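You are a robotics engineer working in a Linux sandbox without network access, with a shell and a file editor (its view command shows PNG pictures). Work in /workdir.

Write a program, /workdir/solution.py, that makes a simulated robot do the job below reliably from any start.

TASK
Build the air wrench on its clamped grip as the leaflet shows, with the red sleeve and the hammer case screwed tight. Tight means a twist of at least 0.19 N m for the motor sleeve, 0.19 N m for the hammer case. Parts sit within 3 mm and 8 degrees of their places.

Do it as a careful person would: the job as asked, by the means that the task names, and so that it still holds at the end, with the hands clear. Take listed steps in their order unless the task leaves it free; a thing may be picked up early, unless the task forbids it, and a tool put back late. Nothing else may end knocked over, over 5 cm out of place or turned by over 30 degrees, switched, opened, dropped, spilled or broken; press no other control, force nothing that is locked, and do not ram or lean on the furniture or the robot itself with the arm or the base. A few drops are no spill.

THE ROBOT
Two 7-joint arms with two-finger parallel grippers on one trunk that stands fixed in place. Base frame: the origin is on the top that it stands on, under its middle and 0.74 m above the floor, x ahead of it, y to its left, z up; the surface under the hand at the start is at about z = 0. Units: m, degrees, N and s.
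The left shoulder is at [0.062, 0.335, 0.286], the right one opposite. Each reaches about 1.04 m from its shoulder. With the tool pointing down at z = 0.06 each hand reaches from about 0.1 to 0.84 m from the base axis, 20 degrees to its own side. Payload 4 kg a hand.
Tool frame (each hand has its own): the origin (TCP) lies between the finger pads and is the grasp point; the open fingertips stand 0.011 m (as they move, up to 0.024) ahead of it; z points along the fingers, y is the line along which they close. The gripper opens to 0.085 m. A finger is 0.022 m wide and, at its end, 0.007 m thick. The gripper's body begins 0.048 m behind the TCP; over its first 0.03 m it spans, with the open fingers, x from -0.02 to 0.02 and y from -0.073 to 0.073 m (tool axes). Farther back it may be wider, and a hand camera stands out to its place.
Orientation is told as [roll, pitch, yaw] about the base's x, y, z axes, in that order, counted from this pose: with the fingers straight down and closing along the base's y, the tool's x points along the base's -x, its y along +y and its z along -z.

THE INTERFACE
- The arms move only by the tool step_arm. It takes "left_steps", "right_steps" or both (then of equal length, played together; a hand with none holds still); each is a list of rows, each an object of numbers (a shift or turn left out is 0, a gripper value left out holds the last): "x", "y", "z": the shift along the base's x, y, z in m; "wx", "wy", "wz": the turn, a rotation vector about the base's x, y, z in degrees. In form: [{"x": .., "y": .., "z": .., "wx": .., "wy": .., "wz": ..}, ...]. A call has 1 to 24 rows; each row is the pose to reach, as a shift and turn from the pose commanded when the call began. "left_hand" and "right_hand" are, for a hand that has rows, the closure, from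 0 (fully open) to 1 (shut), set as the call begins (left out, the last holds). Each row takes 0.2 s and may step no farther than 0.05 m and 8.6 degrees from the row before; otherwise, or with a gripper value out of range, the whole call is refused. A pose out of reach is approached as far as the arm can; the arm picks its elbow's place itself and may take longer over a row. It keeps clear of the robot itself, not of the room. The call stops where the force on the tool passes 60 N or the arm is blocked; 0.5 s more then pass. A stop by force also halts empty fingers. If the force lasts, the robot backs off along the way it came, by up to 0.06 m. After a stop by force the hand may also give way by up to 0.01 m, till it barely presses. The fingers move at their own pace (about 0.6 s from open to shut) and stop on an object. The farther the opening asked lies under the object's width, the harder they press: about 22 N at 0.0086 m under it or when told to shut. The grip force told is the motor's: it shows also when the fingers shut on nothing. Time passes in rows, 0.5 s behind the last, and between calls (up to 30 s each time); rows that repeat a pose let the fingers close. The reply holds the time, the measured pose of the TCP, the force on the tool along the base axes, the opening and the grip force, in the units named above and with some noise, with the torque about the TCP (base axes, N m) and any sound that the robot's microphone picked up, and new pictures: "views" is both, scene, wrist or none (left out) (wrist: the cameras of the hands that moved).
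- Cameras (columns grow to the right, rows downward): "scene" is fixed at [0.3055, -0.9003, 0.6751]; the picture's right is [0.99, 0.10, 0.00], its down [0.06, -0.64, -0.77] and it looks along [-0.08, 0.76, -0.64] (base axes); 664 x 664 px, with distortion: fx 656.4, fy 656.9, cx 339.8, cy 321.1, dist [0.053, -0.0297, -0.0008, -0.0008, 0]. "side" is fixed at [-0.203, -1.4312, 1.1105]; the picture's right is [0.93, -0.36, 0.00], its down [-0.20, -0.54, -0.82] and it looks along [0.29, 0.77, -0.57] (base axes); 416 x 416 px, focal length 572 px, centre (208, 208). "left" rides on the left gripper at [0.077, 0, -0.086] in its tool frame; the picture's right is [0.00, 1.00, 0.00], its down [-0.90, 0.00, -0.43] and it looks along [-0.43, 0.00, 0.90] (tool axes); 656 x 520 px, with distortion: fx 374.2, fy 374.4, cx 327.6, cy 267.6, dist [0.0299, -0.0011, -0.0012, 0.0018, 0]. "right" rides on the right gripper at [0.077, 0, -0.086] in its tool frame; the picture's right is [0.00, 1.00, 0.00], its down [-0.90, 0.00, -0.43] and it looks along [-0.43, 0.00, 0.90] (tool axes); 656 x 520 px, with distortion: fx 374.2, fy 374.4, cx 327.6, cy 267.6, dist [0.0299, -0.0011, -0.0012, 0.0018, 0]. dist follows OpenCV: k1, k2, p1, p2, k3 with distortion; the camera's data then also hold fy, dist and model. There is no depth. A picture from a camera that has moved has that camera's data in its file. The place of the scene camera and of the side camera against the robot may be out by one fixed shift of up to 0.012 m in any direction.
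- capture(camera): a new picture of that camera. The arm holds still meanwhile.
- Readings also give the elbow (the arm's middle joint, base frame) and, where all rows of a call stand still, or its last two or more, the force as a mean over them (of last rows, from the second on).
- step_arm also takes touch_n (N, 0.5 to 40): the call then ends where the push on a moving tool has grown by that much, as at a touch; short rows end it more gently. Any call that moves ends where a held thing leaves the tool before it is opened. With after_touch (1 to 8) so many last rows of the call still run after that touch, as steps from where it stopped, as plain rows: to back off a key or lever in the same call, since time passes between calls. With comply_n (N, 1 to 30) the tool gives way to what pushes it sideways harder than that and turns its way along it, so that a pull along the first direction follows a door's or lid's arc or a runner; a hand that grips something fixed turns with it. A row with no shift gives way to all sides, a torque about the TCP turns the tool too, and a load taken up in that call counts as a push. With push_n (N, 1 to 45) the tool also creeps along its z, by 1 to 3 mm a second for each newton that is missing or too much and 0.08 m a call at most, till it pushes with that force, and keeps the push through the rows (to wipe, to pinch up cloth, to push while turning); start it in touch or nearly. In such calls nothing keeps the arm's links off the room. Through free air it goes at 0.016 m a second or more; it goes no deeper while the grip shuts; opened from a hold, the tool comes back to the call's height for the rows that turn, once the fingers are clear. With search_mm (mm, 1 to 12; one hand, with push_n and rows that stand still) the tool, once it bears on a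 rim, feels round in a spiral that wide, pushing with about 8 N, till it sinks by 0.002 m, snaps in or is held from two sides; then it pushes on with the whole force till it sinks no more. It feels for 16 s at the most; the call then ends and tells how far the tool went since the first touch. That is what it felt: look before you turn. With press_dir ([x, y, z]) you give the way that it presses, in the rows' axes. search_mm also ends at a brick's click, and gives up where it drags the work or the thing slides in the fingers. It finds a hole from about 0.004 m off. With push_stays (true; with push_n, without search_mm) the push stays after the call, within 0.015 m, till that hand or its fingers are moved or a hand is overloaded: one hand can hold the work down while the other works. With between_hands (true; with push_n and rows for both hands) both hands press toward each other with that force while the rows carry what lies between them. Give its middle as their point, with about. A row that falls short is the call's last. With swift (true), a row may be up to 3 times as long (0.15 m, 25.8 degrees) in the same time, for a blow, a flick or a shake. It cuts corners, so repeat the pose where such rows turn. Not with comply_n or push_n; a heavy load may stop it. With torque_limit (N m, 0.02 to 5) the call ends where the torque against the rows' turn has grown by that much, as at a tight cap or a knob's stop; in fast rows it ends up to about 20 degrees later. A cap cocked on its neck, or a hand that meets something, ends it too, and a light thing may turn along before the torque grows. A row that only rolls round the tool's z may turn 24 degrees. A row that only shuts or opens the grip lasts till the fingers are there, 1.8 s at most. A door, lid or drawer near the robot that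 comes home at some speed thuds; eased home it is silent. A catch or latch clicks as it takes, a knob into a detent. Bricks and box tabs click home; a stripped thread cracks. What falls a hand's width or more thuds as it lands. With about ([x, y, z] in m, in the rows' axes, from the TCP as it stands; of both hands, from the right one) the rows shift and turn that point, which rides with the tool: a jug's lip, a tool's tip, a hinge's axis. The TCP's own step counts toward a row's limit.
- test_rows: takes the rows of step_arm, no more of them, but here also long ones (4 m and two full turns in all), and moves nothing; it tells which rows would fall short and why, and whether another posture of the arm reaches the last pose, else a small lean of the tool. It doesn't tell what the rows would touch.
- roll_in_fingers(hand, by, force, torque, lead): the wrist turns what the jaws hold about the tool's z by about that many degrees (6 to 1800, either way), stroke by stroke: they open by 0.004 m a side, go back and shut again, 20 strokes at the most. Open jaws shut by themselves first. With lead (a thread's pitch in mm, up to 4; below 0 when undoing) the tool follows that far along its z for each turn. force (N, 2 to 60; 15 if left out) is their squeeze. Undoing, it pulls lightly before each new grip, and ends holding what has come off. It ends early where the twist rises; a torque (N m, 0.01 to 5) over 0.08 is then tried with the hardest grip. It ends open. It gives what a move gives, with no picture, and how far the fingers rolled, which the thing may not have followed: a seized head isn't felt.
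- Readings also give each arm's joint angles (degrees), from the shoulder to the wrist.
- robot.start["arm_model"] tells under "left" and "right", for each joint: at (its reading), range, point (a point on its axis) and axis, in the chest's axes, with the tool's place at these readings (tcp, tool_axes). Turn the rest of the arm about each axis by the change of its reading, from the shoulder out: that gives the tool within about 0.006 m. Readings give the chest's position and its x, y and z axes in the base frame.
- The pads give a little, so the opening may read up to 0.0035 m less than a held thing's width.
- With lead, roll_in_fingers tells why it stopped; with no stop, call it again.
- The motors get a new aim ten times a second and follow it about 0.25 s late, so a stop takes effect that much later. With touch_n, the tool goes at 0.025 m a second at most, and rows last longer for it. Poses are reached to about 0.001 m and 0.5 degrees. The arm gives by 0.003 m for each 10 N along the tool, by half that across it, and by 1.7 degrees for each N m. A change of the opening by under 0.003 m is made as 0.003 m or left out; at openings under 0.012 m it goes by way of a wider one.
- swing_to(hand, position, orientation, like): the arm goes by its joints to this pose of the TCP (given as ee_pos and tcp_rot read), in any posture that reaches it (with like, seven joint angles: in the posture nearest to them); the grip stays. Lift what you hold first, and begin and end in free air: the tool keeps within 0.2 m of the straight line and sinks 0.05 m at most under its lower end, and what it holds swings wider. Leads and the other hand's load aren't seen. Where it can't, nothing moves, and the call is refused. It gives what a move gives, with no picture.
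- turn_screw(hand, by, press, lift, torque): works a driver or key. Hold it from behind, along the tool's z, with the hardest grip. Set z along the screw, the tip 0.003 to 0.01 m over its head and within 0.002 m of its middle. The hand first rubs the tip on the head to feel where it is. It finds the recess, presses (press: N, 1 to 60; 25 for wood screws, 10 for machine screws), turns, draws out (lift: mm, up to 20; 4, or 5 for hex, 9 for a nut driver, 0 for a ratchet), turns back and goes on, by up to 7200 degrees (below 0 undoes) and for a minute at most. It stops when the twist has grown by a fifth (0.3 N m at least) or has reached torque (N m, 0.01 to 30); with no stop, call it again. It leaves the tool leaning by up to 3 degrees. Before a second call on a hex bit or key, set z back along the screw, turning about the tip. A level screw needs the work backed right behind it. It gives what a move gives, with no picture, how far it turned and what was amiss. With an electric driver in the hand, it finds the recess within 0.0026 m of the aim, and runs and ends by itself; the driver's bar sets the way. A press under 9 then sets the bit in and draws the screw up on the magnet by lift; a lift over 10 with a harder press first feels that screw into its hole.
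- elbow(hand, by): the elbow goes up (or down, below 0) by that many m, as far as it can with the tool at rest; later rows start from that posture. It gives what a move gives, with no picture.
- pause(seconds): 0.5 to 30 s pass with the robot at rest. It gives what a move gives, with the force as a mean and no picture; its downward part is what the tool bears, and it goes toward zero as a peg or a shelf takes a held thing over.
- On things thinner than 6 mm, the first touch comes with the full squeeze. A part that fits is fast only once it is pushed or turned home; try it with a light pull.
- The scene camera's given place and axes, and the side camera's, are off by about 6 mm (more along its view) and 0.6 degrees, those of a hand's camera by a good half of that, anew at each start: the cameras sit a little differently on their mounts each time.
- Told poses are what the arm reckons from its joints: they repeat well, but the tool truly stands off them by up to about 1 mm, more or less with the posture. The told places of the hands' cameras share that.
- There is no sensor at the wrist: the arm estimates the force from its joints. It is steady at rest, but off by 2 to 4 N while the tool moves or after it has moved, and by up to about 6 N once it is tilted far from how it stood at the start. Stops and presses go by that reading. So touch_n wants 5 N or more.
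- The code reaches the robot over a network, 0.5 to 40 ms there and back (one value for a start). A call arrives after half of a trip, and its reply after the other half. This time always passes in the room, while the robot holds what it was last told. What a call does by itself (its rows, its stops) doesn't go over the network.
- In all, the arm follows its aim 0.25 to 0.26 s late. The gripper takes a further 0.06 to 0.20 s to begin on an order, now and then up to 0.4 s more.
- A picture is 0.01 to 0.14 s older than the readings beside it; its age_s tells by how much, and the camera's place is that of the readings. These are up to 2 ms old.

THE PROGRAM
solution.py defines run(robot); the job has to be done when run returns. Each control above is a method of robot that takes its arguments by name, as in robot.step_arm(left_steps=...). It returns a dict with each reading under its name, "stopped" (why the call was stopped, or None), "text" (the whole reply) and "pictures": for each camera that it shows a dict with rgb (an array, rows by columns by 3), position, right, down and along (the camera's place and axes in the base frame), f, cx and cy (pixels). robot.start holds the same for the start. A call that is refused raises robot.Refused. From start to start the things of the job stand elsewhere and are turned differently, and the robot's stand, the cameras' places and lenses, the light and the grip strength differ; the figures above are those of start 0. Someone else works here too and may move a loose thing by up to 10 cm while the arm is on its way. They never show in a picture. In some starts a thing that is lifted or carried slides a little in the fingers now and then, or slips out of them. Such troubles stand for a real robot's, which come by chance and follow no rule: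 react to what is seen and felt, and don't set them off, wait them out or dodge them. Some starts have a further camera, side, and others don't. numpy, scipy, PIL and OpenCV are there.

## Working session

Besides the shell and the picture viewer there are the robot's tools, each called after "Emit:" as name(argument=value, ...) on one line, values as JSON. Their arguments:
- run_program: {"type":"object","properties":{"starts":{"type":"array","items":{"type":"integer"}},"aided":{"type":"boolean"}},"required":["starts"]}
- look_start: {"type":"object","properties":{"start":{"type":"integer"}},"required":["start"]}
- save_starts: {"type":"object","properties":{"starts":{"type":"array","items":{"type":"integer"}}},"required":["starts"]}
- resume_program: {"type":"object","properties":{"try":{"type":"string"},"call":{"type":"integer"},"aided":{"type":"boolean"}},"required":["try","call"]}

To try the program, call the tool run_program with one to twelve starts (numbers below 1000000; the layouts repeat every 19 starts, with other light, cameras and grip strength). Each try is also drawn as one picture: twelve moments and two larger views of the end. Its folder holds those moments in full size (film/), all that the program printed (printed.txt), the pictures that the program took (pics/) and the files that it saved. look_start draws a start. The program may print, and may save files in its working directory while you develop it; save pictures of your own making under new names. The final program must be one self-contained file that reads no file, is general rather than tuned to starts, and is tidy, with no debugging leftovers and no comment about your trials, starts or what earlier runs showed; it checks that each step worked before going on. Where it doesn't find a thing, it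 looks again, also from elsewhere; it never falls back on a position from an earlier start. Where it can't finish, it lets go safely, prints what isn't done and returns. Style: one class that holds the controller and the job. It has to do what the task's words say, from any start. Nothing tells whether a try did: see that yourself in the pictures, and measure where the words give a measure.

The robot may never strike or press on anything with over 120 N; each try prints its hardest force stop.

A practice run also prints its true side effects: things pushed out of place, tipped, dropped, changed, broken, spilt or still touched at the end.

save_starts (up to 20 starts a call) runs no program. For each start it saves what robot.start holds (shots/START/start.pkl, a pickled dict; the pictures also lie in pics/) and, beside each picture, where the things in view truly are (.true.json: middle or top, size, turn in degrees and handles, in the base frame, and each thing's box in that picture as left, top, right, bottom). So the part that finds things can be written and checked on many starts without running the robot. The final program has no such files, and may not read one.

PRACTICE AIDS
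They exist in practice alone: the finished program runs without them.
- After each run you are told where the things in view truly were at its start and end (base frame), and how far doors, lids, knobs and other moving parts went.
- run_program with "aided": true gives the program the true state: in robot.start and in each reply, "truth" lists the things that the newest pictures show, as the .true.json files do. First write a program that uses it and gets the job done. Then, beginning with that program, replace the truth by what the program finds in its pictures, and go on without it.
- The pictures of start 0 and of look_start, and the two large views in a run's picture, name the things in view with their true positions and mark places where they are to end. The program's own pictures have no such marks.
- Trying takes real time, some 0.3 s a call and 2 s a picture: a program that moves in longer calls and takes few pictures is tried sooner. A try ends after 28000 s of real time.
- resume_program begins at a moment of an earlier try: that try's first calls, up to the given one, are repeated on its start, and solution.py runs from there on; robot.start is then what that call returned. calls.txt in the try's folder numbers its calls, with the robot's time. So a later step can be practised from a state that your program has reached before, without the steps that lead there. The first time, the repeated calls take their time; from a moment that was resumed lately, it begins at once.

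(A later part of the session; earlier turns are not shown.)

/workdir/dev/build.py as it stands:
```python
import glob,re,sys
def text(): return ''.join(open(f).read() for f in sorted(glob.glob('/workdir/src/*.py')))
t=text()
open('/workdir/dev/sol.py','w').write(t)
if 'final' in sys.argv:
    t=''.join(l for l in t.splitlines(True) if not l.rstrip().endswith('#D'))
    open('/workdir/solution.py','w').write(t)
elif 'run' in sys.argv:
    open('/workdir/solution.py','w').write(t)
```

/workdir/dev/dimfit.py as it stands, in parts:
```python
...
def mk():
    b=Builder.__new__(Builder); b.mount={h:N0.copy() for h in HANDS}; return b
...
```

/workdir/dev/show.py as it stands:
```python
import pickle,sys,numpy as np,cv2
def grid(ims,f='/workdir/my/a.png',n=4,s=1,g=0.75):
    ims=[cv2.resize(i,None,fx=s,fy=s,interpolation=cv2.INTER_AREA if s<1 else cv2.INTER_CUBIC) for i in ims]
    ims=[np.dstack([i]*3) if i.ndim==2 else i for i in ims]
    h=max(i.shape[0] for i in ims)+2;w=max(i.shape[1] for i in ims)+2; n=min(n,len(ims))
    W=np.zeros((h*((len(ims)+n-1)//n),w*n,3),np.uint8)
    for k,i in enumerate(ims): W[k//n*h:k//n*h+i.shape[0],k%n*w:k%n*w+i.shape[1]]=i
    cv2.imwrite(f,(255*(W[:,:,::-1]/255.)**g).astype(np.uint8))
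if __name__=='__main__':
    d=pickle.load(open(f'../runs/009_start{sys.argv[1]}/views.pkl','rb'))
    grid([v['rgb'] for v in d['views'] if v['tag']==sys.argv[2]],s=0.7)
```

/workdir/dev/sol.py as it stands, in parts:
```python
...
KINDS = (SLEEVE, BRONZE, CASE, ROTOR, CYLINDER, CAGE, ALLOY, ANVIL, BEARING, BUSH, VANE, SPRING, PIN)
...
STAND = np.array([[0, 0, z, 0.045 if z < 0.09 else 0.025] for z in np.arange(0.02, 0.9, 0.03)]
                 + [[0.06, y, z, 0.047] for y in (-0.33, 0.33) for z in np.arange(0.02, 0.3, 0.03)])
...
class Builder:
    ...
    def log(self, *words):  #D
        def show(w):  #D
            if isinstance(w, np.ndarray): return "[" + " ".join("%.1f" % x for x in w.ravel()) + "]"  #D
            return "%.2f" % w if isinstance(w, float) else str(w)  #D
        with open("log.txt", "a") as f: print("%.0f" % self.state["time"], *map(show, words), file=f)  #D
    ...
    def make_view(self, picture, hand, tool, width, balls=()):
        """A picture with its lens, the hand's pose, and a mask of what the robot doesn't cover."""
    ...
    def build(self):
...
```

```bash
cd /workdir; grep -v -E "^\S+     (look|swing)" runs/010_start0/log.txt | cut -c1-330 | grep -v "trim" | sed 's/the force on the tool changed by as much as was asked/TOUCH/' | head -230
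```

```text
40 stock ['sleeve']
76 calibrated right [302.5 -124.5 0.7] [-0.0 0.0 8.8] 0.17
102 calibrated left [302.2 -124.7 0.7] [-0.0 -0.0 8.9] 0.18
102 stock []
102 PICK bearing up [202.8 -113.4 -0.6] left [110.0 0.0] 0.07 41.00 None
117   seen bearing 0.40 [-0.2 -0.5 0.0] [0.0 0.0 0.0]
119   seen bearing 0.35 [-0.1 0.3 0.0] [0.0 0.0 0.0]
121   at [0.0 0.4 -0.5]
122   shut 28.10 [0.4 0.2 -0.5] [-0.3 -1.3 0.6]
128   held 0.36 0.67 [0.1 0.0 -0.1] [0.0 0.1 0.0] 28.10
128   sight 0.72 [-0.0 -0.1 0.0] [0.0 0.0 0.0]
131   in True 36.88 want 35.50 [0.4 -0.5] [0.4 -1.3 0.7]
135   sight 0.75 [0.0 0.3 0.0] [0.0 0.0 0.0]
135 PICK bronze plate up [497.2 121.1 -0.6] right [140.0 -15.0] 1.45 65.00 [180.0 0.0 -0.6]
146   seen bronze plate 0.56 [-0.3 0.2 0.0] [0.0 0.0 -0.1]
148   seen bronze plate 0.55 [-0.1 0.1 0.0] [0.0 0.0 0.1]
150   at [-0.0 0.5 0.1]
151   shut 51.60 [-0.4 -0.2 0.0] [-0.2 -0.3 1.0]
159   held 0.51 0.70 [-0.1 0.0 0.1] [0.0 0.2 0.1] 51.60
163   down stopped in row 7 (right hand): TOUCH; the commanded pose now lies on the row's line, as far along as the tool got [-0.1 -0.2 0.3] [0.6 -0.2 0.7]
166 PICK bronze plate up [180.0 0.0 -0.6] left [0.0 0.0] 0.10 65.00 None
178   seen bronze plate 0.55 [-0.2 -0.5 0.0] [0.0 0.0 -0.2]
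179   seen bronze plate 0.51 [-0.2 -0.0 0.0] [0.0 0.0 0.1]
182   at [0.1 0.1 0.2]
183   shut 51.90 [-0.3 0.1 0.1] [-0.8 -0.7 1.8]
189   held 0.52 0.71 [-0.0 -0.0 -0.2] [-0.0 0.1 -0.1] 51.90
189   sight 0.78 [-0.0 -0.1 0.0] [0.0 0.0 0.0]
196   in True 40.78 want 40.50 [-0.1 -0.2] [0.2 -0.9 -0.7]
199   sight 0.77 [0.3 -0.4 0.0] [0.0 0.0 0.0]
199 PICK rotor up [408.0 -6.4 -0.6] right [210.0 0.0] 0.02 25.00 None
210   seen rotor 0.46 [0.0 0.5 0.0] [0.0 0.0 -1.6]
211   seen rotor 0.48 [0.3 -0.0 0.0] [0.0 0.0 1.1]
214   at [-0.3 -0.1 -0.3]
215   shut 11.90 [0.3 0.1 -0.2] [3.7 1.1 2.4]
221   held 0.39 0.67 [0.3 0.0 0.1] [0.0 0.1 0.8] 11.90
221   sight 0.70 [0.3 0.1 0.0] [0.0 0.0 0.1]
225   in True 42.61 want 40.30 [0.9 0.3] [1.8 0.9 -0.5]
228   sight 0.68 [0.4 0.1 0.0] [0.0 0.0 -2.2]
228 PICK cylinder up [239.7 125.1 -0.6] right [180.0 0.0] 0.23 65.00 None
233   seen cylinder 0.41 [0.2 0.2 0.0] [0.0 0.0 -0.2]
234   seen cylinder 0.44 [0.1 -0.1 0.0] [0.0 0.0 -0.2]
237   at [0.2 -0.1 -0.0]
239   shut 51.90 [-0.1 0.0 -0.0] [2.4 0.2 1.5]
246   held 0.44 0.70 [0.3 -0.1 -0.3] [-0.0 0.6 -0.2] 51.90
246   sight 0.77 [0.5 0.3 0.0] [0.0 0.0 1.3]
254   in True 53.01 want 52.50 [-0.0 -0.1] [0.8 1.3 0.2]
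258   sight 0.72 [-0.2 0.0 0.0] [0.0 0.0 -0.4]
258 PICK vane up [418.1 42.9 2.4] right [180.0 0.0] 0.21 16.00 None
269   seen vane 0.32 [0.1 0.1 0.0] [0.0 0.0 -6.1]
271   seen vane 0.41 [0.5 0.2 0.0] [0.0 0.0 2.3]
273   at [-0.1 -0.4 -0.5]
274   shut 3.20 [0.1 -0.4 -0.3] [0.7 0.1 0.6]
281   held 0.18 0.51 [-0.2 -0.0 -0.1] [-0.0 0.2 -0.0] 3.20
281   sight 0.68 [0.5 -0.1 0.0] [0.0 0.0 -0.1]
284   in False 73.31 want 74.00 [0.0 0.0] [-0.7 -0.1 1.3]
288   sight 0.60 [-1.2 -0.5 0.0] [0.0 0.0 -0.2]
288 PICK vane up [390.3 215.3 2.4] left [0.0 0.0] 0.25 16.00 None
299   seen vane 0.31 [-0.7 0.3 0.0] [0.0 0.0 8.0]
300   seen vane 0.46 [1.3 0.3 0.0] [0.0 0.0 -3.9]
304   at [0.8 0.3 0.4]
305   shut 3.20 [-1.1 0.2 0.3] [-0.5 -1.0 1.4]
313   held 0.42 0.70 [0.0 0.1 -0.0] [0.0 0.1 0.1] 3.20
313   sight 0.69 [-0.1 -0.7 0.0] [0.0 0.0 0.2]
319   in False 74.08 want 74.00 [0.2 0.1] [0.2 -1.4 0.3]
323   sight 0.65 [-0.1 -0.0 0.0] [0.0 0.0 0.0]
323 PICK vane up [396.0 180.9 2.4] left [0.0 0.0] 0.14 16.00 None
332   seen vane 0.29 [-1.0 0.2 0.0] [0.0 0.0 6.5]
334   seen vane 0.47 [1.3 0.0 0.0] [0.0 0.0 -3.1]
336   at [0.2 -0.2 0.1]
337   shut 3.20 [-0.1 -0.3 0.2] [0.7 -0.8 -0.3]
338 STOP left stopped in row 3 (left hand): the held thing left the tool; the commanded pose is now the measured one [0.6 0.4 0.3]  allow a turn about the tool's z of: [280.0, -210.0]
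chest position: [0.0001, 0.0001, 0.2855]
chest axes: [[1.0, 0.0, 0.0], [0.0, 1.0, 0.0], [0.0, 0.0, 1.0]]
stopped in row 3 (left hand): the held thing left the tool; the commanded pose is now the measured one
338   LOST vane 0.00
338 PICK vane up [401.5 146.3 2.4] left [0.0 0.0] 0.17 16.00 None
344   seen vane 0.27 [-0.8 -0.3 0.0] [0.0 0.0 -8.6]
346   seen vane 0.36 [1.6 0.4 0.0] [0.0 0.0 7.5]
348   at [0.4 0.1 0.1]
349   shut 3.20 [-0.4 0.1 0.2] [0.8 -0.9 1.0]
355   held 0.42 0.67 [0.1 0.0 0.0] [-0.0 -0.0 -0.0] 3.20
355   sight 0.64 [0.5 -0.8 0.0] [0.0 0.0 -0.3]
361   in False 73.88 want 74.00 [0.7 0.5] [0.6 -0.5 0.6]
365   sight 0.76 [0.6 0.2 0.0] [0.0 0.0 -0.2]
365 PICK vane up [412.7 77.3 2.4] right [0.0 0.0] 0.25 16.00 None
376   seen vane 0.31 [0.5 0.1 0.0] [0.0 0.0 -7.4]
378   seen vane 0.41 [0.2 0.2 0.0] [0.0 0.0 7.3]
380   at [0.0 -0.2 -0.1]
381   shut 3.20 [0.1 -0.1 -0.2] [2.6 1.1 1.3]
388   held 0.44 0.73 [-0.0 -0.1 -0.0] [-0.0 0.1 -0.1] 3.20
388   sight 0.67 [0.6 0.0 0.0] [0.0 0.0 2.1]
394   in False 74.02 want 74.00 [0.0 -0.1] [1.5 1.8 2.3]
398   sight 0.72 [-0.5 0.7 0.0] [0.0 0.0 -0.3]
398 PICK vane up [407.3 111.8 2.4] right [0.0 0.0] 0.24 16.00 None
402   seen vane 0.32 [-0.6 0.3 0.0] [0.0 0.0 -3.4]
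404   seen vane 0.42 [1.2 0.3 0.0] [0.0 0.0 3.0]
406   at [-0.0 -0.6 -0.7]
407   shut 3.20 [0.1 0.5 0.4] [1.8 -0.2 -0.1]
416   held 0.44 0.70 [0.0 -0.1 -0.0] [-0.0 -0.0 0.1] 3.20
416   sight 0.79 [0.3 0.0 0.0] [0.0 0.0 2.9]
421   in False 74.33 want 74.00 [0.2 -0.1] [1.6 1.4 3.0]
426   sight 0.53 [-0.6 -0.8 0.0] [0.0 0.0 0.0]
451 stock []
451 PICK vane up [396.2 181.0 2.4] left [180.0 0.0] 0.14 16.00 None
461   seen vane 0.27 [0.0 -0.8 0.0] [0.0 0.0 -4.6]
463   seen vane 0.39 [0.5 0.7 0.0] [0.0 0.0 7.1]
465   at [0.2 0.2 -0.2]
466   shut 3.20 [-0.2 0.0 -0.0] [-0.7 0.0 0.5]
473   held 0.24 0.75 [0.1 -0.0 0.0] [0.0 -0.1 0.0] 3.20
473   sight 0.73 [0.2 -0.2 0.0] [0.0 0.0 -1.9]
476   in False 73.79 want 74.00 [-0.3 0.4] [-0.6 -0.6 -0.2]
480   sight 0.79 [0.9 0.1 0.0] [0.0 0.0 0.3]
480 PICK alloy plate up [285.4 262.6 -0.6] left [40.0 -15.0] 1.21 65.00 [140.0 -120.0 -0.6]
485   seen alloy plate 0.53 [-0.3 -0.4 0.0] [0.0 0.0 -0.1]
487   seen alloy plate 0.50 [0.0 0.1 0.0] [0.0 0.0 -0.1]
491   at [-0.8 -0.7 -0.5]
493   shut 51.60 [0.5 -0.8 -0.4] [0.0 -1.2 1.3]
500   held 0.33 0.58 [-0.1 0.0 -0.1] [0.0 -0.5 -0.2] 51.60
504   down stopped in row 7 (left hand): TOUCH; the commanded pose now lies on the row's line, as far along as the tool got [-0.0 0.1 0.1] [-1.5 0.4 2.4]
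506 PICK alloy plate up [140.0 -120.0 -0.6] left [0.0 0.0] 0.20 65.00 None
511   seen alloy plate 0.57 [-0.1 0.0 0.0] [0.0 0.0 0.8]
513   seen alloy plate 0.53 [0.1 0.2 0.0] [0.0 0.0 -0.2]
515   at [-0.2 -0.2 -0.1]
517   shut 51.90 [-0.3 0.0 -0.1] [-0.9 -1.3 0.7]
521   held 0.37 0.60 [0.3 0.0 -0.1] [-0.0 -0.1 -0.2] 51.90
521   sight 0.60 [0.4 0.2 0.0] [0.0 0.0 0.4]
528   in True 93.18 want 92.50 [0.1 -0.1] [-0.4 -0.8 1.2]
532   sight 0.83 [-0.1 -0.4 0.0] [0.0 0.0 -0.1]
532 PICK bearing up [382.2 -182.1 -0.6] left [110.0 0.0] 0.44 41.00 None
535   seen bearing 0.40 [-0.2 -0.7 0.0] [0.0 0.0 0.0]
537   seen bearing 0.38 [-0.0 0.2 0.0] [0.0 0.0 0.0]
539   at [0.5 -0.5 0.1]
540   shut 28.10 [-0.7 0.3 -0.1] [-0.2 -0.5 -0.7]
542 STOP left stopped in row 1 (left hand): the held thing left the tool; the commanded pose is now the measured one [0.4 -0.7 -130.9]  allow a turn about the tool's z of: [190.0, -220.0]
chest position: [0.0001, 0.0001, 0.2855]
chest axes: [[1.0, 0.0, 0.0], [0.0, 1.0, 0.0], [0.0, 0.0, 1.0]]
stopped in row 1 (left hand): the held thing left the tool; the commanded pose is now the measured one
545   LOST bearing 0.00
570 stock []
570 PICK bearing up [387.4 -179.7 -0.6] left [110.0 0.0] 2.75 34.00 None
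584   seen bearing 0.40 [-0.5 -0.4 0.0] [0.0 0.0 0.0]
586   seen bearing 0.35 [0.0 -0.1 0.0] [0.0 0.0 0.0]
588   at [-0.1 -0.1 -0.0]
589   shut 27.50 [-0.0 -0.2 -0.0] [-0.3 -1.3 0.5]
594   held 0.42 0.70 [-0.0 0.0 -0.2] [0.0 0.0 -0.0] 27.50
594   sight 0.82 [-0.3 -0.4 0.0] [0.0 0.0 -0.2]
600   in False 100.38 want 100.00 [0.2 -0.6] [-0.4 -0.7 1.9]
604   sight 0.87 [0.6 -0.2 0.0] [0.0 0.0 0.0]
604 PICK sleeve up [304.8 -302.2 -0.6] left [110.0 0.0] 0.68 73.00 None
609   seen sleeve 0.43 [-0.5 0.0 0.0] [0.0 0.0 0.0]
610   seen sleeve 0.45 [0.1 -0.3 0.0] [0.0 0.0 0.0]
613   at [-0.1 -0.1 -0.2]
615   shut 60.00 [0.2 -0.1 -0.3] [-0.8 -1.6 1.3]
622   held 0.32 0.63 [-0.7 -0.0 0.2] [0.1 0.2 -0.0] 60.00
622   sight 0.80 [0.2 -0.6 0.0] [0.0 0.0 -0.3]
632   in True 36.88 want 32.00 [0.1 -0.2] [0.1 -1.4 -0.6]
695   screw 33.98 None ight_ft_force: [1.1, 1.2, -0.2]
right_mean force: [1.02, 1.23, -0.25]
right_wrist_torque: [-0.07, 0.38, -0.05]
right_gripper_width: 0.0847
right_finger_force: 0.1
right_joint angles: [-27.4, 2.5, 9.0, 102.8, -0.5, 74.6, 36.7]
right_elbow: [0.075, -0.3441, 0.706]
chest position: [0.0001, 0.0001, 0.2855]
chest axes: [[1.0, 0.0, 0.0], [0.0, 1.0, 0.0], [0.0, 0.0, 1.0]]
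fingers rolled: 920.0
strokes: 6
721   screw 33.48 the twist at the wrist rose to the torque asked for , -0.15]
right_wrist_torque: [-0.09, 0.37, -0.06]
right_gripper_width: 0.0847
right_finger_force: 0.0
right_joint angles: [-27.4, 2.5, 9.0, 102.8, -0.5, 74.5, 36.7]
right_elbow: [0.075, -0.3441, 0.706]
chest position: [0.0001, 0.0001, 0.2855]
chest axes: [[1.0, 0.0, 0.0], [0.0, 1.0, 0.0], [0.0, 0.0, 1.0]]
fingers rolled: 144.0
strokes: 3
stopped: the twist at the wrist rose to the torque asked for
724   sight 0.66 [-0.1 0.5 0.0] [0.0 0.0 0.0]
724 PICK cage up [188.3 -281.0 -0.6] left [350.0 15.0] 0.79 57.00 [140.0 -120.0 -0.6]
732   seen cage 0.44 [-1.1 -0.5 0.0] [0.0 0.0 -0.0]
733   seen cage 0.44 [0.4 0.1 0.0] [0.0 0.0 -0.1]
736   at [0.0 -0.4 -0.1]
738   shut 43.50 [-0.3 -0.0 -0.2] [1.6 -0.6 0.4]
740 STOP left stopped in row 3 (left hand): the held thing left the tool; the commanded pose is now the measured one [0.2 -0.3 -0.3] s allow a turn about the tool's z of: [40.0, -200.0]
chest position: [0.0001, 0.0001, 0.2855]
chest axes: [[1.0, 0.0, 0.0], [0.0, 1.0, 0.0], [0.0, 0.0, 1.0]]
stopped in row 3 (left hand): the held thing left the tool; the commanded pose is now the measured one
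740   LOST cage 11.90
741 STOP left stopped in row 1 (left hand): the held thing left the tool; the commanded pose is now the measured one [-0.3 0.7 -82.0] s allow a turn about the tool's z of: [40.0, -200.0]
chest position: [0.0001, 0.0001, 0.2855]
chest axes: [[1.0, 0.0, 0.0], [0.0, 1.0, 0.0], [0.0, 0.0, 1.0]]
stopped in row 1 (left hand): the held thing left the tool; the commanded pose is now the measured one
767 stock []
767 PICK cage up [188.2 -280.9 -0.6] left [350.0 15.0] 0.80 57.00 [140.0 -120.0 -0.6]
778   seen cage 0.47 [-0.3 -0.3 0.0] [0.0 0.0 -0.2]
779   seen cage 0.46 [-0.4 -0.3 0.0] [0.0 0.0 0.2]
782   at [-0.2 -0.2 -0.3]
784   shut 44.10 [-0.1 0.1 -0.5] [0.7 0.0 0.5]
790   held 0.48 0.79 [0.0 -0.0 0.1] [0.0 0.1 -0.0] 43.50
793   down stopped in row 7 (left hand): TOUCH; the commanded pose now lies on the row's line, as far along as the tool got [0.0 0.3 0.1] [1.0 -1.2 -2.6]
796 PICK cage up [140.0 -120.0 -0.6] left [350.0 0.0] 0.13 57.00 None
801   seen cage 0.40 [-0.2 0.4 0.0] [0.0 0.0 0.4]
802   seen cage 0.42 [-0.1 -0.1 0.0] [0.0 0.0 0.2]
805   at [-0.0 0.4 -0.1]
806   shut 43.50 [0.2 0.1 -0.1] [1.4 -1.3 1.9]
813   held 0.30 0.86 [-0.0 -0.0 0.9] [0.0 -0.1 2.1] 43.50
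813   sight 0.65 [0.6 0.0 0.0] [0.0 0.0 0.0]
819   in True 109.58 want 108.50 [0.2 -0.5] [-0.9 -1.9 -1.2]
822   sight 0.78 [0.4 -0.4 0.0] [0.0 0.0 -2.3]
822 PICK pin up [422.5 -165.4 -0.6] left [130.0 0.0] 0.02 21.00 None
828   seen pin 0.46 [-0.9 -0.6 0.0] [0.0 0.0 0.0]
829   seen pin 0.42 [0.3 -0.1 0.0] [0.0 0.0 0.0]
832   at [-0.1 -0.5 -0.2]
833   shut 8.10 [-0.2 -0.4 -0.1] [0.3 0.5 1.5]
838   held 0.26 0.69 [-0.2 -0.0 -0.2] [-0.0 0.4 -0.0] 8.10
838   sight 0.77 [0.3 -0.3 0.0] [0.0 0.0 -2.4]
842   in False 136.18 want 136.00 [0.4 -0.0] [0.1 -0.8 0.6]
845   sight 0.81 [0.3 -0.4 0.0] [0.0 0.0 0.0]
845 PICK pin up [218.6 -380.7 -0.6] left [80.0 15.0] 0.89 21.00 [160.0 -120.0 -0.6]
850   seen pin 0.35 [-0.4 -0.5 0.0] [0.0 0.0 0.0]
851   seen pin 0.21 [-0.6 -0.1 0.0] [0.0 0.0 0.0]
854   at [-0.1 -0.2 0.2]
855   shut 8.10 [-0.3 -0.0 0.1] [0.7 -0.4 1.8]
862   held 0.22 0.55 [-0.0 0.0 -0.0] [0.0 0.2 0.0] 8.10
866   down stopped in row 7 (left hand): TOUCH; the commanded pose now lies on the row's line, as far along as the tool got [-0.2 -0.1 -0.4] [0.1 -1.5 1.5]
868 PICK pin up [160.0 -120.0 -0.6] left [80.0 0.0] 0.01 21.00 None
873   seen pin 0.40 [0.2 0.3 0.0] [0.0 0.0 0.0]
874   seen pin 0.24 [-0.0 -0.2 0.0] [0.0 0.0 0.0]
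877   at [0.3 -0.1 -0.4]
```

```bash
cd /workdir; for s in 8 1; do grep -E "PICK|REFUSED|STOP|MOVED|LOST|BUMP|search" runs/010_start$s/log.txt | tail -5| cut -c1-400; tail -5 runs/010_start$s/log.txt | cut -c1-300; done; grep swing runs/010_start0/log.txt | head -24
```

```text
451 PICK alloy plate up [231.3 277.2 -0.6] right [0.0 0.0] 0.40 65.00 None
487 PICK bearing up [302.5 361.7 -0.6] left [180.0 -15.0] 1.22 41.00 [220.0 120.0 -0.6]
513 PICK bearing up [220.0 120.0 -0.6] right [290.0 0.0] 0.01 41.00 None
542 PICK sleeve side [110.1 -120.8 29.4] right [90.0 50.0] 3.88 73.00 [160.0 200.0 -0.6]
555 REFUSED it found no way there; nothing moved
548     trim [0.3 0.4] [0.1 -0.1 -0.1]
550   at [-0.4 0.2 -0.0]
552   shut 60.10 [-0.1 0.4 0.2] [-2.7 -0.3 1.6]
555 REFUSED it found no way there; nothing moved
555 FAILED the right arm finds no way
442   search 94.27 [0.2 -0.0] 0]
445 PICK bearing up [459.2 146.8 -0.6] right [340.0 0.0] 0.37 41.00 None
480 PICK sleeve side [351.7 -536.6 29.4] right [90.0 90.0] 0.09 73.00 [259.5 4.5 29.4]
508 PICK sleeve side [259.5 4.5 29.4] left [90.0 50.0] 3.27 73.00 [140.0 -160.0 -0.6]
528 REFUSED it found no way there; nothing moved
521     trim [-0.2 0.4] [-0.0 -0.1 -0.0]
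523   at [0.1 0.1 -0.2]
525   shut 59.80 [-0.3 0.1 -0.0] [-1.2 -2.6 -1.5]
528 REFUSED it found no way there; nothing moved
528 FAILED the left arm finds no way
9     swing left 151.70 8.80 [13.1 -4.0 -1.5 109.1 0.0 75.2 -14.4] None
19     swing right 182.00 9.80 [-27.0 2.6 9.5 102.6 -0.3 74.7 36.3] None
20     swing left 22.80 1.90 [12.3 1.2 -1.2 110.2 5.3 52.4 -16.4] None
23     swing left 35.30 2.60 [44.5 16.7 -1.6 91.4 14.4 61.0 -51.7] None
25     swing left 14.20 1.50 [54.4 7.3 -3.5 97.4 0.7 75.2 -58.0] None
27     swing left 38.50 2.60 [19.0 -14.0 -0.5 117.0 0.0 77.0 -19.5] None
29     swing left 9.80 1.70 [17.5 -4.2 2.5 109.3 0.3 75.0 -15.0] None
31     swing right 22.10 1.80 [-16.6 1.8 0.5 109.6 -6.0 52.6 20.1] None
34     swing right 49.00 3.20 [19.2 3.8 -5.2 107.6 9.4 53.5 -28.9] None
36     swing right 22.30 1.90 [31.3 -9.9 -2.1 113.9 -0.2 75.8 -33.4] None
40     swing right 58.10 3.70 [-23.8 -12.9 1.3 116.3 0.3 76.6 24.7] None
63     swing right 134.30 23.50 [38.3 13.3 -1.1 122.5 0.1 44.1 -109.6] None
70     swing right 108.40 6.20 [38.0 16.2 -1.9 124.7 1.2 39.0 -1.2] None
76     swing right 110.10 6.30 [37.6 16.2 -2.3 124.9 1.1 38.7 108.9] None
82     swing right 72.20 4.40 [-27.7 2.5 9.0 102.8 -0.5 74.5 36.8] None
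89     swing left 124.00 7.00 [60.5 36.1 -2.4 83.9 1.6 60.1 108.9] None
96     swing left 108.40 6.20 [61.9 37.7 -0.1 85.7 0.1 56.7 0.2] None
102     swing left 109.60 6.30 [62.3 37.6 0.7 86.0 -0.5 56.4 -109.4] None
116     swing left 106.90 6.10 [71.1 29.8 -1.3 95.4 0.6 54.8 -2.5] None
127     swing left 21.90 1.80 [60.7 35.5 -1.7 85.0 1.0 59.6 18.6] None
140     swing left 58.40 3.30 [1.7 -5.7 0.0 110.7 -0.1 74.8 -1.9] None
144     swing right 80.20 4.30 [52.6 50.5 -1.7 42.3 16.2 90.2 78.6] None
158     swing right 67.80 4.10 [71.6 27.4 0.0 102.4 2.3 65.6 7.3] None
173     swing right 97.10 5.40 [-26.9 2.6 9.9 102.6 -0.7 74.8 37.0] None
```

```bash
cd /workdir; cat > dev/lg.sh <<'E'
#!/bin/bash
# usage: lg.sh run start [from] [to]
grep -E "^[0-9]+ " /workdir/runs/$1_start$2/log.txt | awk -v a=${3:-0} -v b=${4:-99999} '$1>=a && $1<=b' | grep -v -E "^\S+     (swing|trim${5:+|$5})" | sed -E 's/the force on the tool changed by as much as was asked.*got/TOUCH/; s/stopped in row [0-9]+ \([a-z]+ hand\): //; s/; the commanded pose is now the measured one//; s/ 0\.0\]/]/g; s/\[-?0\.0 -?0\.0\]//g' | cut -c1-200
E
chmod +x dev/lg.sh; dev/lg.sh 010 0 877 1000 | grep -v look; echo; dev/lg.sh 010 1 425 445; grep -A8 search runs/010_start1/log.txt | head -12 | cut -c1-200;  for s in 1 8; do grep -E "^[0-9]+   (in|LOST|MOVED|BUMP)" runs/010_start$s/log.txt | cut -c1-100; done
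```

```text
877   at [0.3 -0.1 -0.4]
878   shut 8.10 [-0.1 0.2 -0.5] [0.3 -2.2 1.1]
883   held 0.31 0.71 [-0.2 0.0 -0.1]  8.10
883   sight 0.73 [0.5 -0.2] [0.0 0.0 -1.2]
889   in False 135.98 want 136.00 [-0.4 0.3] [-0.2 -1.0 1.6]
893   sight 0.82 [0.4 -0.1] 
893 PICK bush up [342.8 -230.7 -0.6] left [120.0] 0.01 31.00 None
897   seen bush 0.45 [-0.9 -0.4] 
898   seen bush 0.44 [0.2 0.4] 
901   at [-0.4 0.4 -0.1]
902   shut 18.00 [0.5 -0.2 0.1] [-0.7 -0.9 1.2]
907   held 0.39 0.66 [-0.0 0.1 -0.0] [0.0 -0.4 -0.0] 18.00
907   sight 0.76 [0.0 -0.2] [0.0 0.0 0.8]
910   in False 147.98 want 148.00 [0.2 0.1] [-0.5 0.1 0.1]
914   sight 0.71 [0.4 0.2] 
914 PICK spring up [474.9 -141.8 -0.6] left [150.0] 0.47 29.60 None
918   seen spring 0.37 [-0.5 -1.0] 
919   seen spring 0.29 [0.4 0.2] 
921   at [0.2 0.1 -0.1]
922   shut 16.80 [-0.1 0.2 -0.1] [-0.6 -1.4 2.0]
927   held 0.20 0.39  [0.0 -0.3] 16.80
927   sight 0.75 [0.1 -0.1] [0.0 0.0 0.4]
931   in False 143.28 want 143.50 [-0.1 0.5] [-0.5 -1.3 2.3]
935   sight 0.66 [0.0 0.2] 
935 PICK anvil side [401.7 -387.4 17.0] left [270.0 -55.0] 7.99 33.00 None
942   seen anvil 0.37 [-1.8 -0.5] [-0.0 -0.0 -0.3]
943   seen anvil 0.36 [0.7 -0.1] [-0.0 0.0 0.3]
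946   at [-0.2 -0.2 -0.8]
948   shut 20.00 [-0.1 0.0 -0.1] [0.9 -2.4 -0.2]
950 STOP left the held thing left the tool [-0.2 -0.0 -0.6]  allow a turn about the tool's z of: [140.0, -270.0]
956   LOST anvil 0.00
987 stock []
987 FAILED the anvil can't be found or reached

431     look 77
431   held 0.18 0.67 [0.4 -0.0 0.7] [-0.0 0.2 0.2] 51.40
431   sight 0.69 [-0.6 0.1] [0.0 0.0 -0.7]
435     look 78
438   in True 101.57 want 92.50 [0.5 -0.2] [1.4 0.6 -1.9]
438     look 79
442 STOP left it sank and bears again, or is held from two sides [0.7 0.3 -7.3] uch: [-0.0002, 0.0002, -0.0073]
442   search 94.27 [0.2 -0.0] 0]
442     look 80
445     look 81
445   sight 0.86 [0.0 0.5] 
445 PICK bearing up [459.2 146.8 -0.6] right [340.0] 0.37 41.00 None
442   search 94.27 [0.2 -0.0] 0]
the left tool went since the first touch: [-0.0002, 0.0002, -0.0073]
chest position: [-0.0, -0.0001, 0.2857]
chest axes: [[1.0, 0.0, 0.0], [0.0, 1.0, 0.0], [0.0, 0.0, 1.0]]
stopped in row 3 (left hand): it sank and bears again, or is held from two sides; the commanded pose is now the measured one
442     look 80
445     look 81
445   sight 0.86 [0.0 0.5 0.0] [0.0 0.0 0.0]
445 PICK bearing up [459.2 146.8 -0.6] right [340.0 0.0] 0.37 41.00 None
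128   in True 37.37 want 35.50 [0.1 0.1] [0.3 1.3 0.7]
157   in True 41.37 want 40.50 [0.3 -0.1] [-0.6 0.4 -2.2]
181   in True 40.07 want 40.30 [-0.0 -0.2] [-0.6 0.2 -3.3]
216   in True 53.66 want 52.50 [0.3 0.1] [-0.2 0.8 -2.9]
248   in False 74.05 want 74.00 [0.1 -0.2] [0.0 0.7 0.3]
281   in False 73.76 want 74.00 [-0.0 -0.2] [0.9 0.2 -0.1]
318   in False 73.87 want 74.00 [0.4 0.3] [0.3 1.0 -0.3]
351   in False 73.44 want 74.00 [-0.2 -0.5] [0.3 0.5 -1.2]
381   in False 73.96 want 74.00 [-0.1 -0.0] [-0.2 0.3 -0.4]
408   in False 73.87 want 74.00 [0.2 0.0] [1.6 1.1 -1.1]
438   in True 101.57 want 92.50 [0.5 -0.2] [1.4 0.6 -1.9]
476   in False 100.56 want 100.00 [-0.0 -0.0] [-0.3 2.2 0.6]
125   in True 36.32 want 35.50 [0.1 -0.5] [-0.7 -1.1 1.9]
165   in True 40.63 want 40.50 [-0.1 0.1] [-0.8 0.9 -1.5]
191   in True 39.43 want 40.30 [-0.1 0.3] [-0.7 1.3 -2.5]
217   in True 99.03 want 52.50 [0.3 0.1] [0.7 0.1 -1.9]
273   in False 73.53 want 74.00 [-0.2 -0.1] [-0.6 1.6 0.1]
310   in False 74.42 want 74.00 [0.2 0.3] [-1.2 -1.8 0.3]
339   in False 74.42 want 74.00 [0.2 -0.1] [-2.1 -0.8 0.1]
368   in False 73.71 want 74.00 [-0.2 -0.0] [-0.4 -2.3 1.6]
397   in True 91.53 want 74.00 [0.3 -0.3] [-1.2 -1.7 -1.6]
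443   in True 91.33 want 74.00 [-0.1 -0.8] [0.0 -1.0 0.1]
484   in True 92.83 want 92.50 [-0.6 0.2] [-1.5 0.4 3.0]
538   in False 100.43 want 100.00 [0.3 0.2] [-0.8 -0.7 1.3]
```

View /workdir/runs/010_start0/film.png

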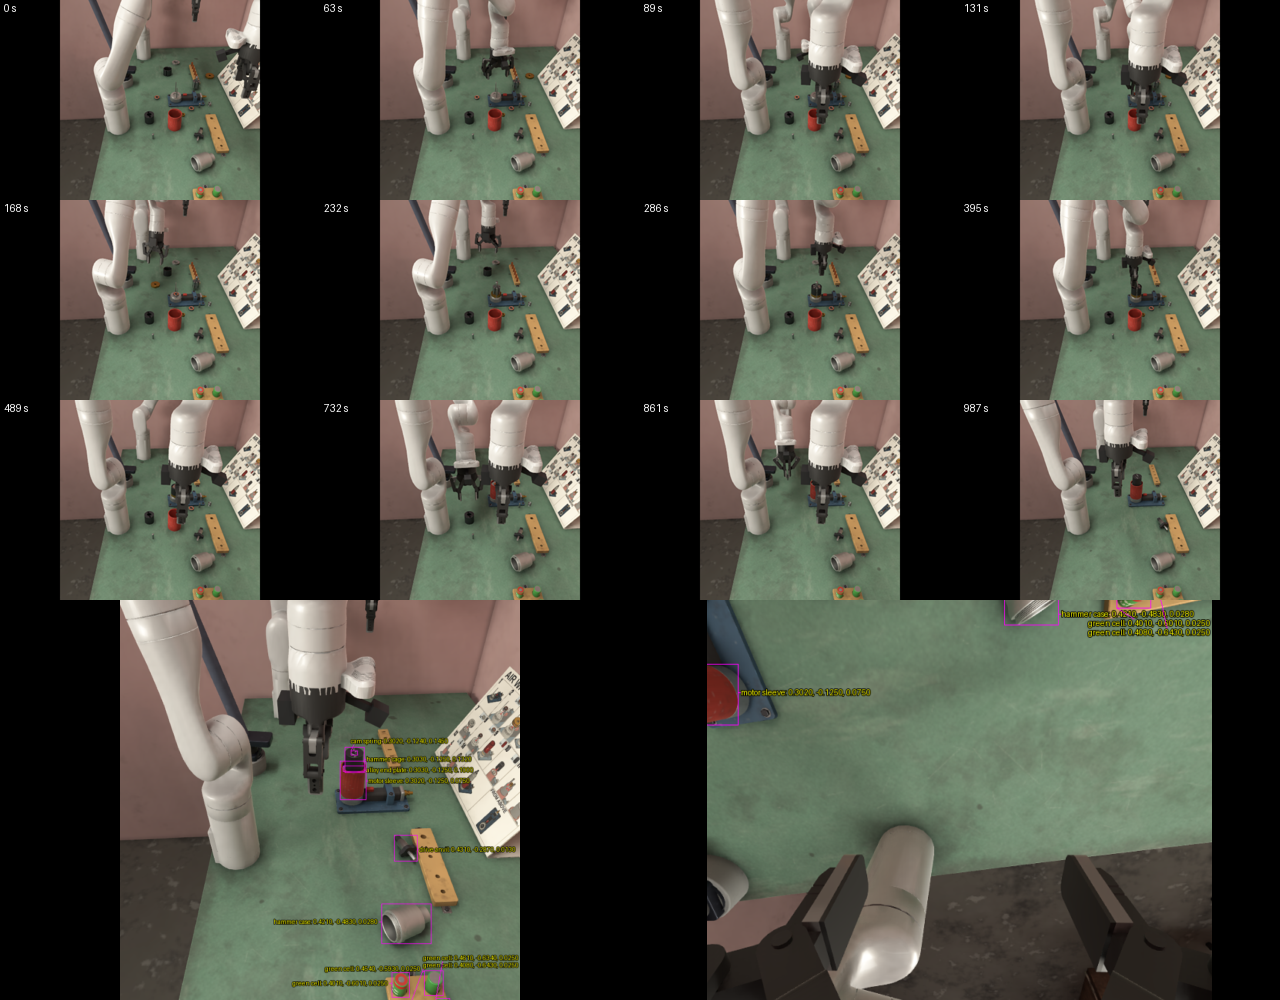

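```bash
cd /workdir
cd dev; cat > rv.py <<'E'
from dimfit import *
KN={k.name:k for k in KINDS}
def load(run,st,ns=None):
    out={}
    with open(f'/workdir/runs/{run:03d}_start{st}/views.pkl','rb') as f:
        while True:
            try: d=pickle.load(f)
            except Exception: break
            if ns is None or d['n'] in ns: out[d['n']]=d
    return out
def view(d):
    b=mk(); b.mount=d['mount']; b.grip=d['grip']; b.bench=d['bench']; rgb=cv2.imdecode(d['jpg'],1)
    v=b.make_view(dict(rgb=rgb,f=d['focal'][0],fy=d['focal'][1],cx=d['centre'][0],cy=d['centre'][1],dist=d['dist']),d['hand'],d['tool'],d['width'],STAND); v.soft=rgb
    return b,v
def part(d,name,near=None):
    c=[p for p in d['parts'] if p[0]==name]; return min(c,key=lambda p:norm(p[2][:3,3]-d['tool'][:3,3]))
if __name__=='__main__':
    run,st=int(sys.argv[1]),int(sys.argv[2]); ns=list(map(int,sys.argv[3:])); D=load(run,st,ns)
    grid([view(D[n])[1].soft for n in ns],n=3 if len(ns)!=4 else 2,s=1 if len(ns)<5 else .8)
E
./lg.sh 010 0 925 960 | grep -E "look|PICK"; ./lg.sh 010 1 478 530 | grep -E "look|PICK";  ./lg.sh 010 8 540 560 | grep -E "look|PICK"
```

```text
927     look 161
930     look 162
931     look 163
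935     look 164
935 PICK anvil side [401.7 -387.4 17.0] left [270.0 -55.0] 7.99 33.00 None
942     look 165
943     look 166
480     look 87
480 PICK sleeve side [351.7 -536.6 29.4] right [90.0 90.0] 0.09 73.00 [259.5 4.5 29.4]
486     look 88
487     look 89
501     look 90
508 PICK sleeve side [259.5 4.5 29.4] left [90.0 50.0] 3.27 73.00 [140.0 -160.0 -0.6]
519     look 91
520     look 92
542     look 92
542 PICK sleeve side [110.1 -120.8 29.4] right [90.0 50.0] 3.88 73.00 [160.0 200.0 -0.6]
546     look 93
547     look 94
```

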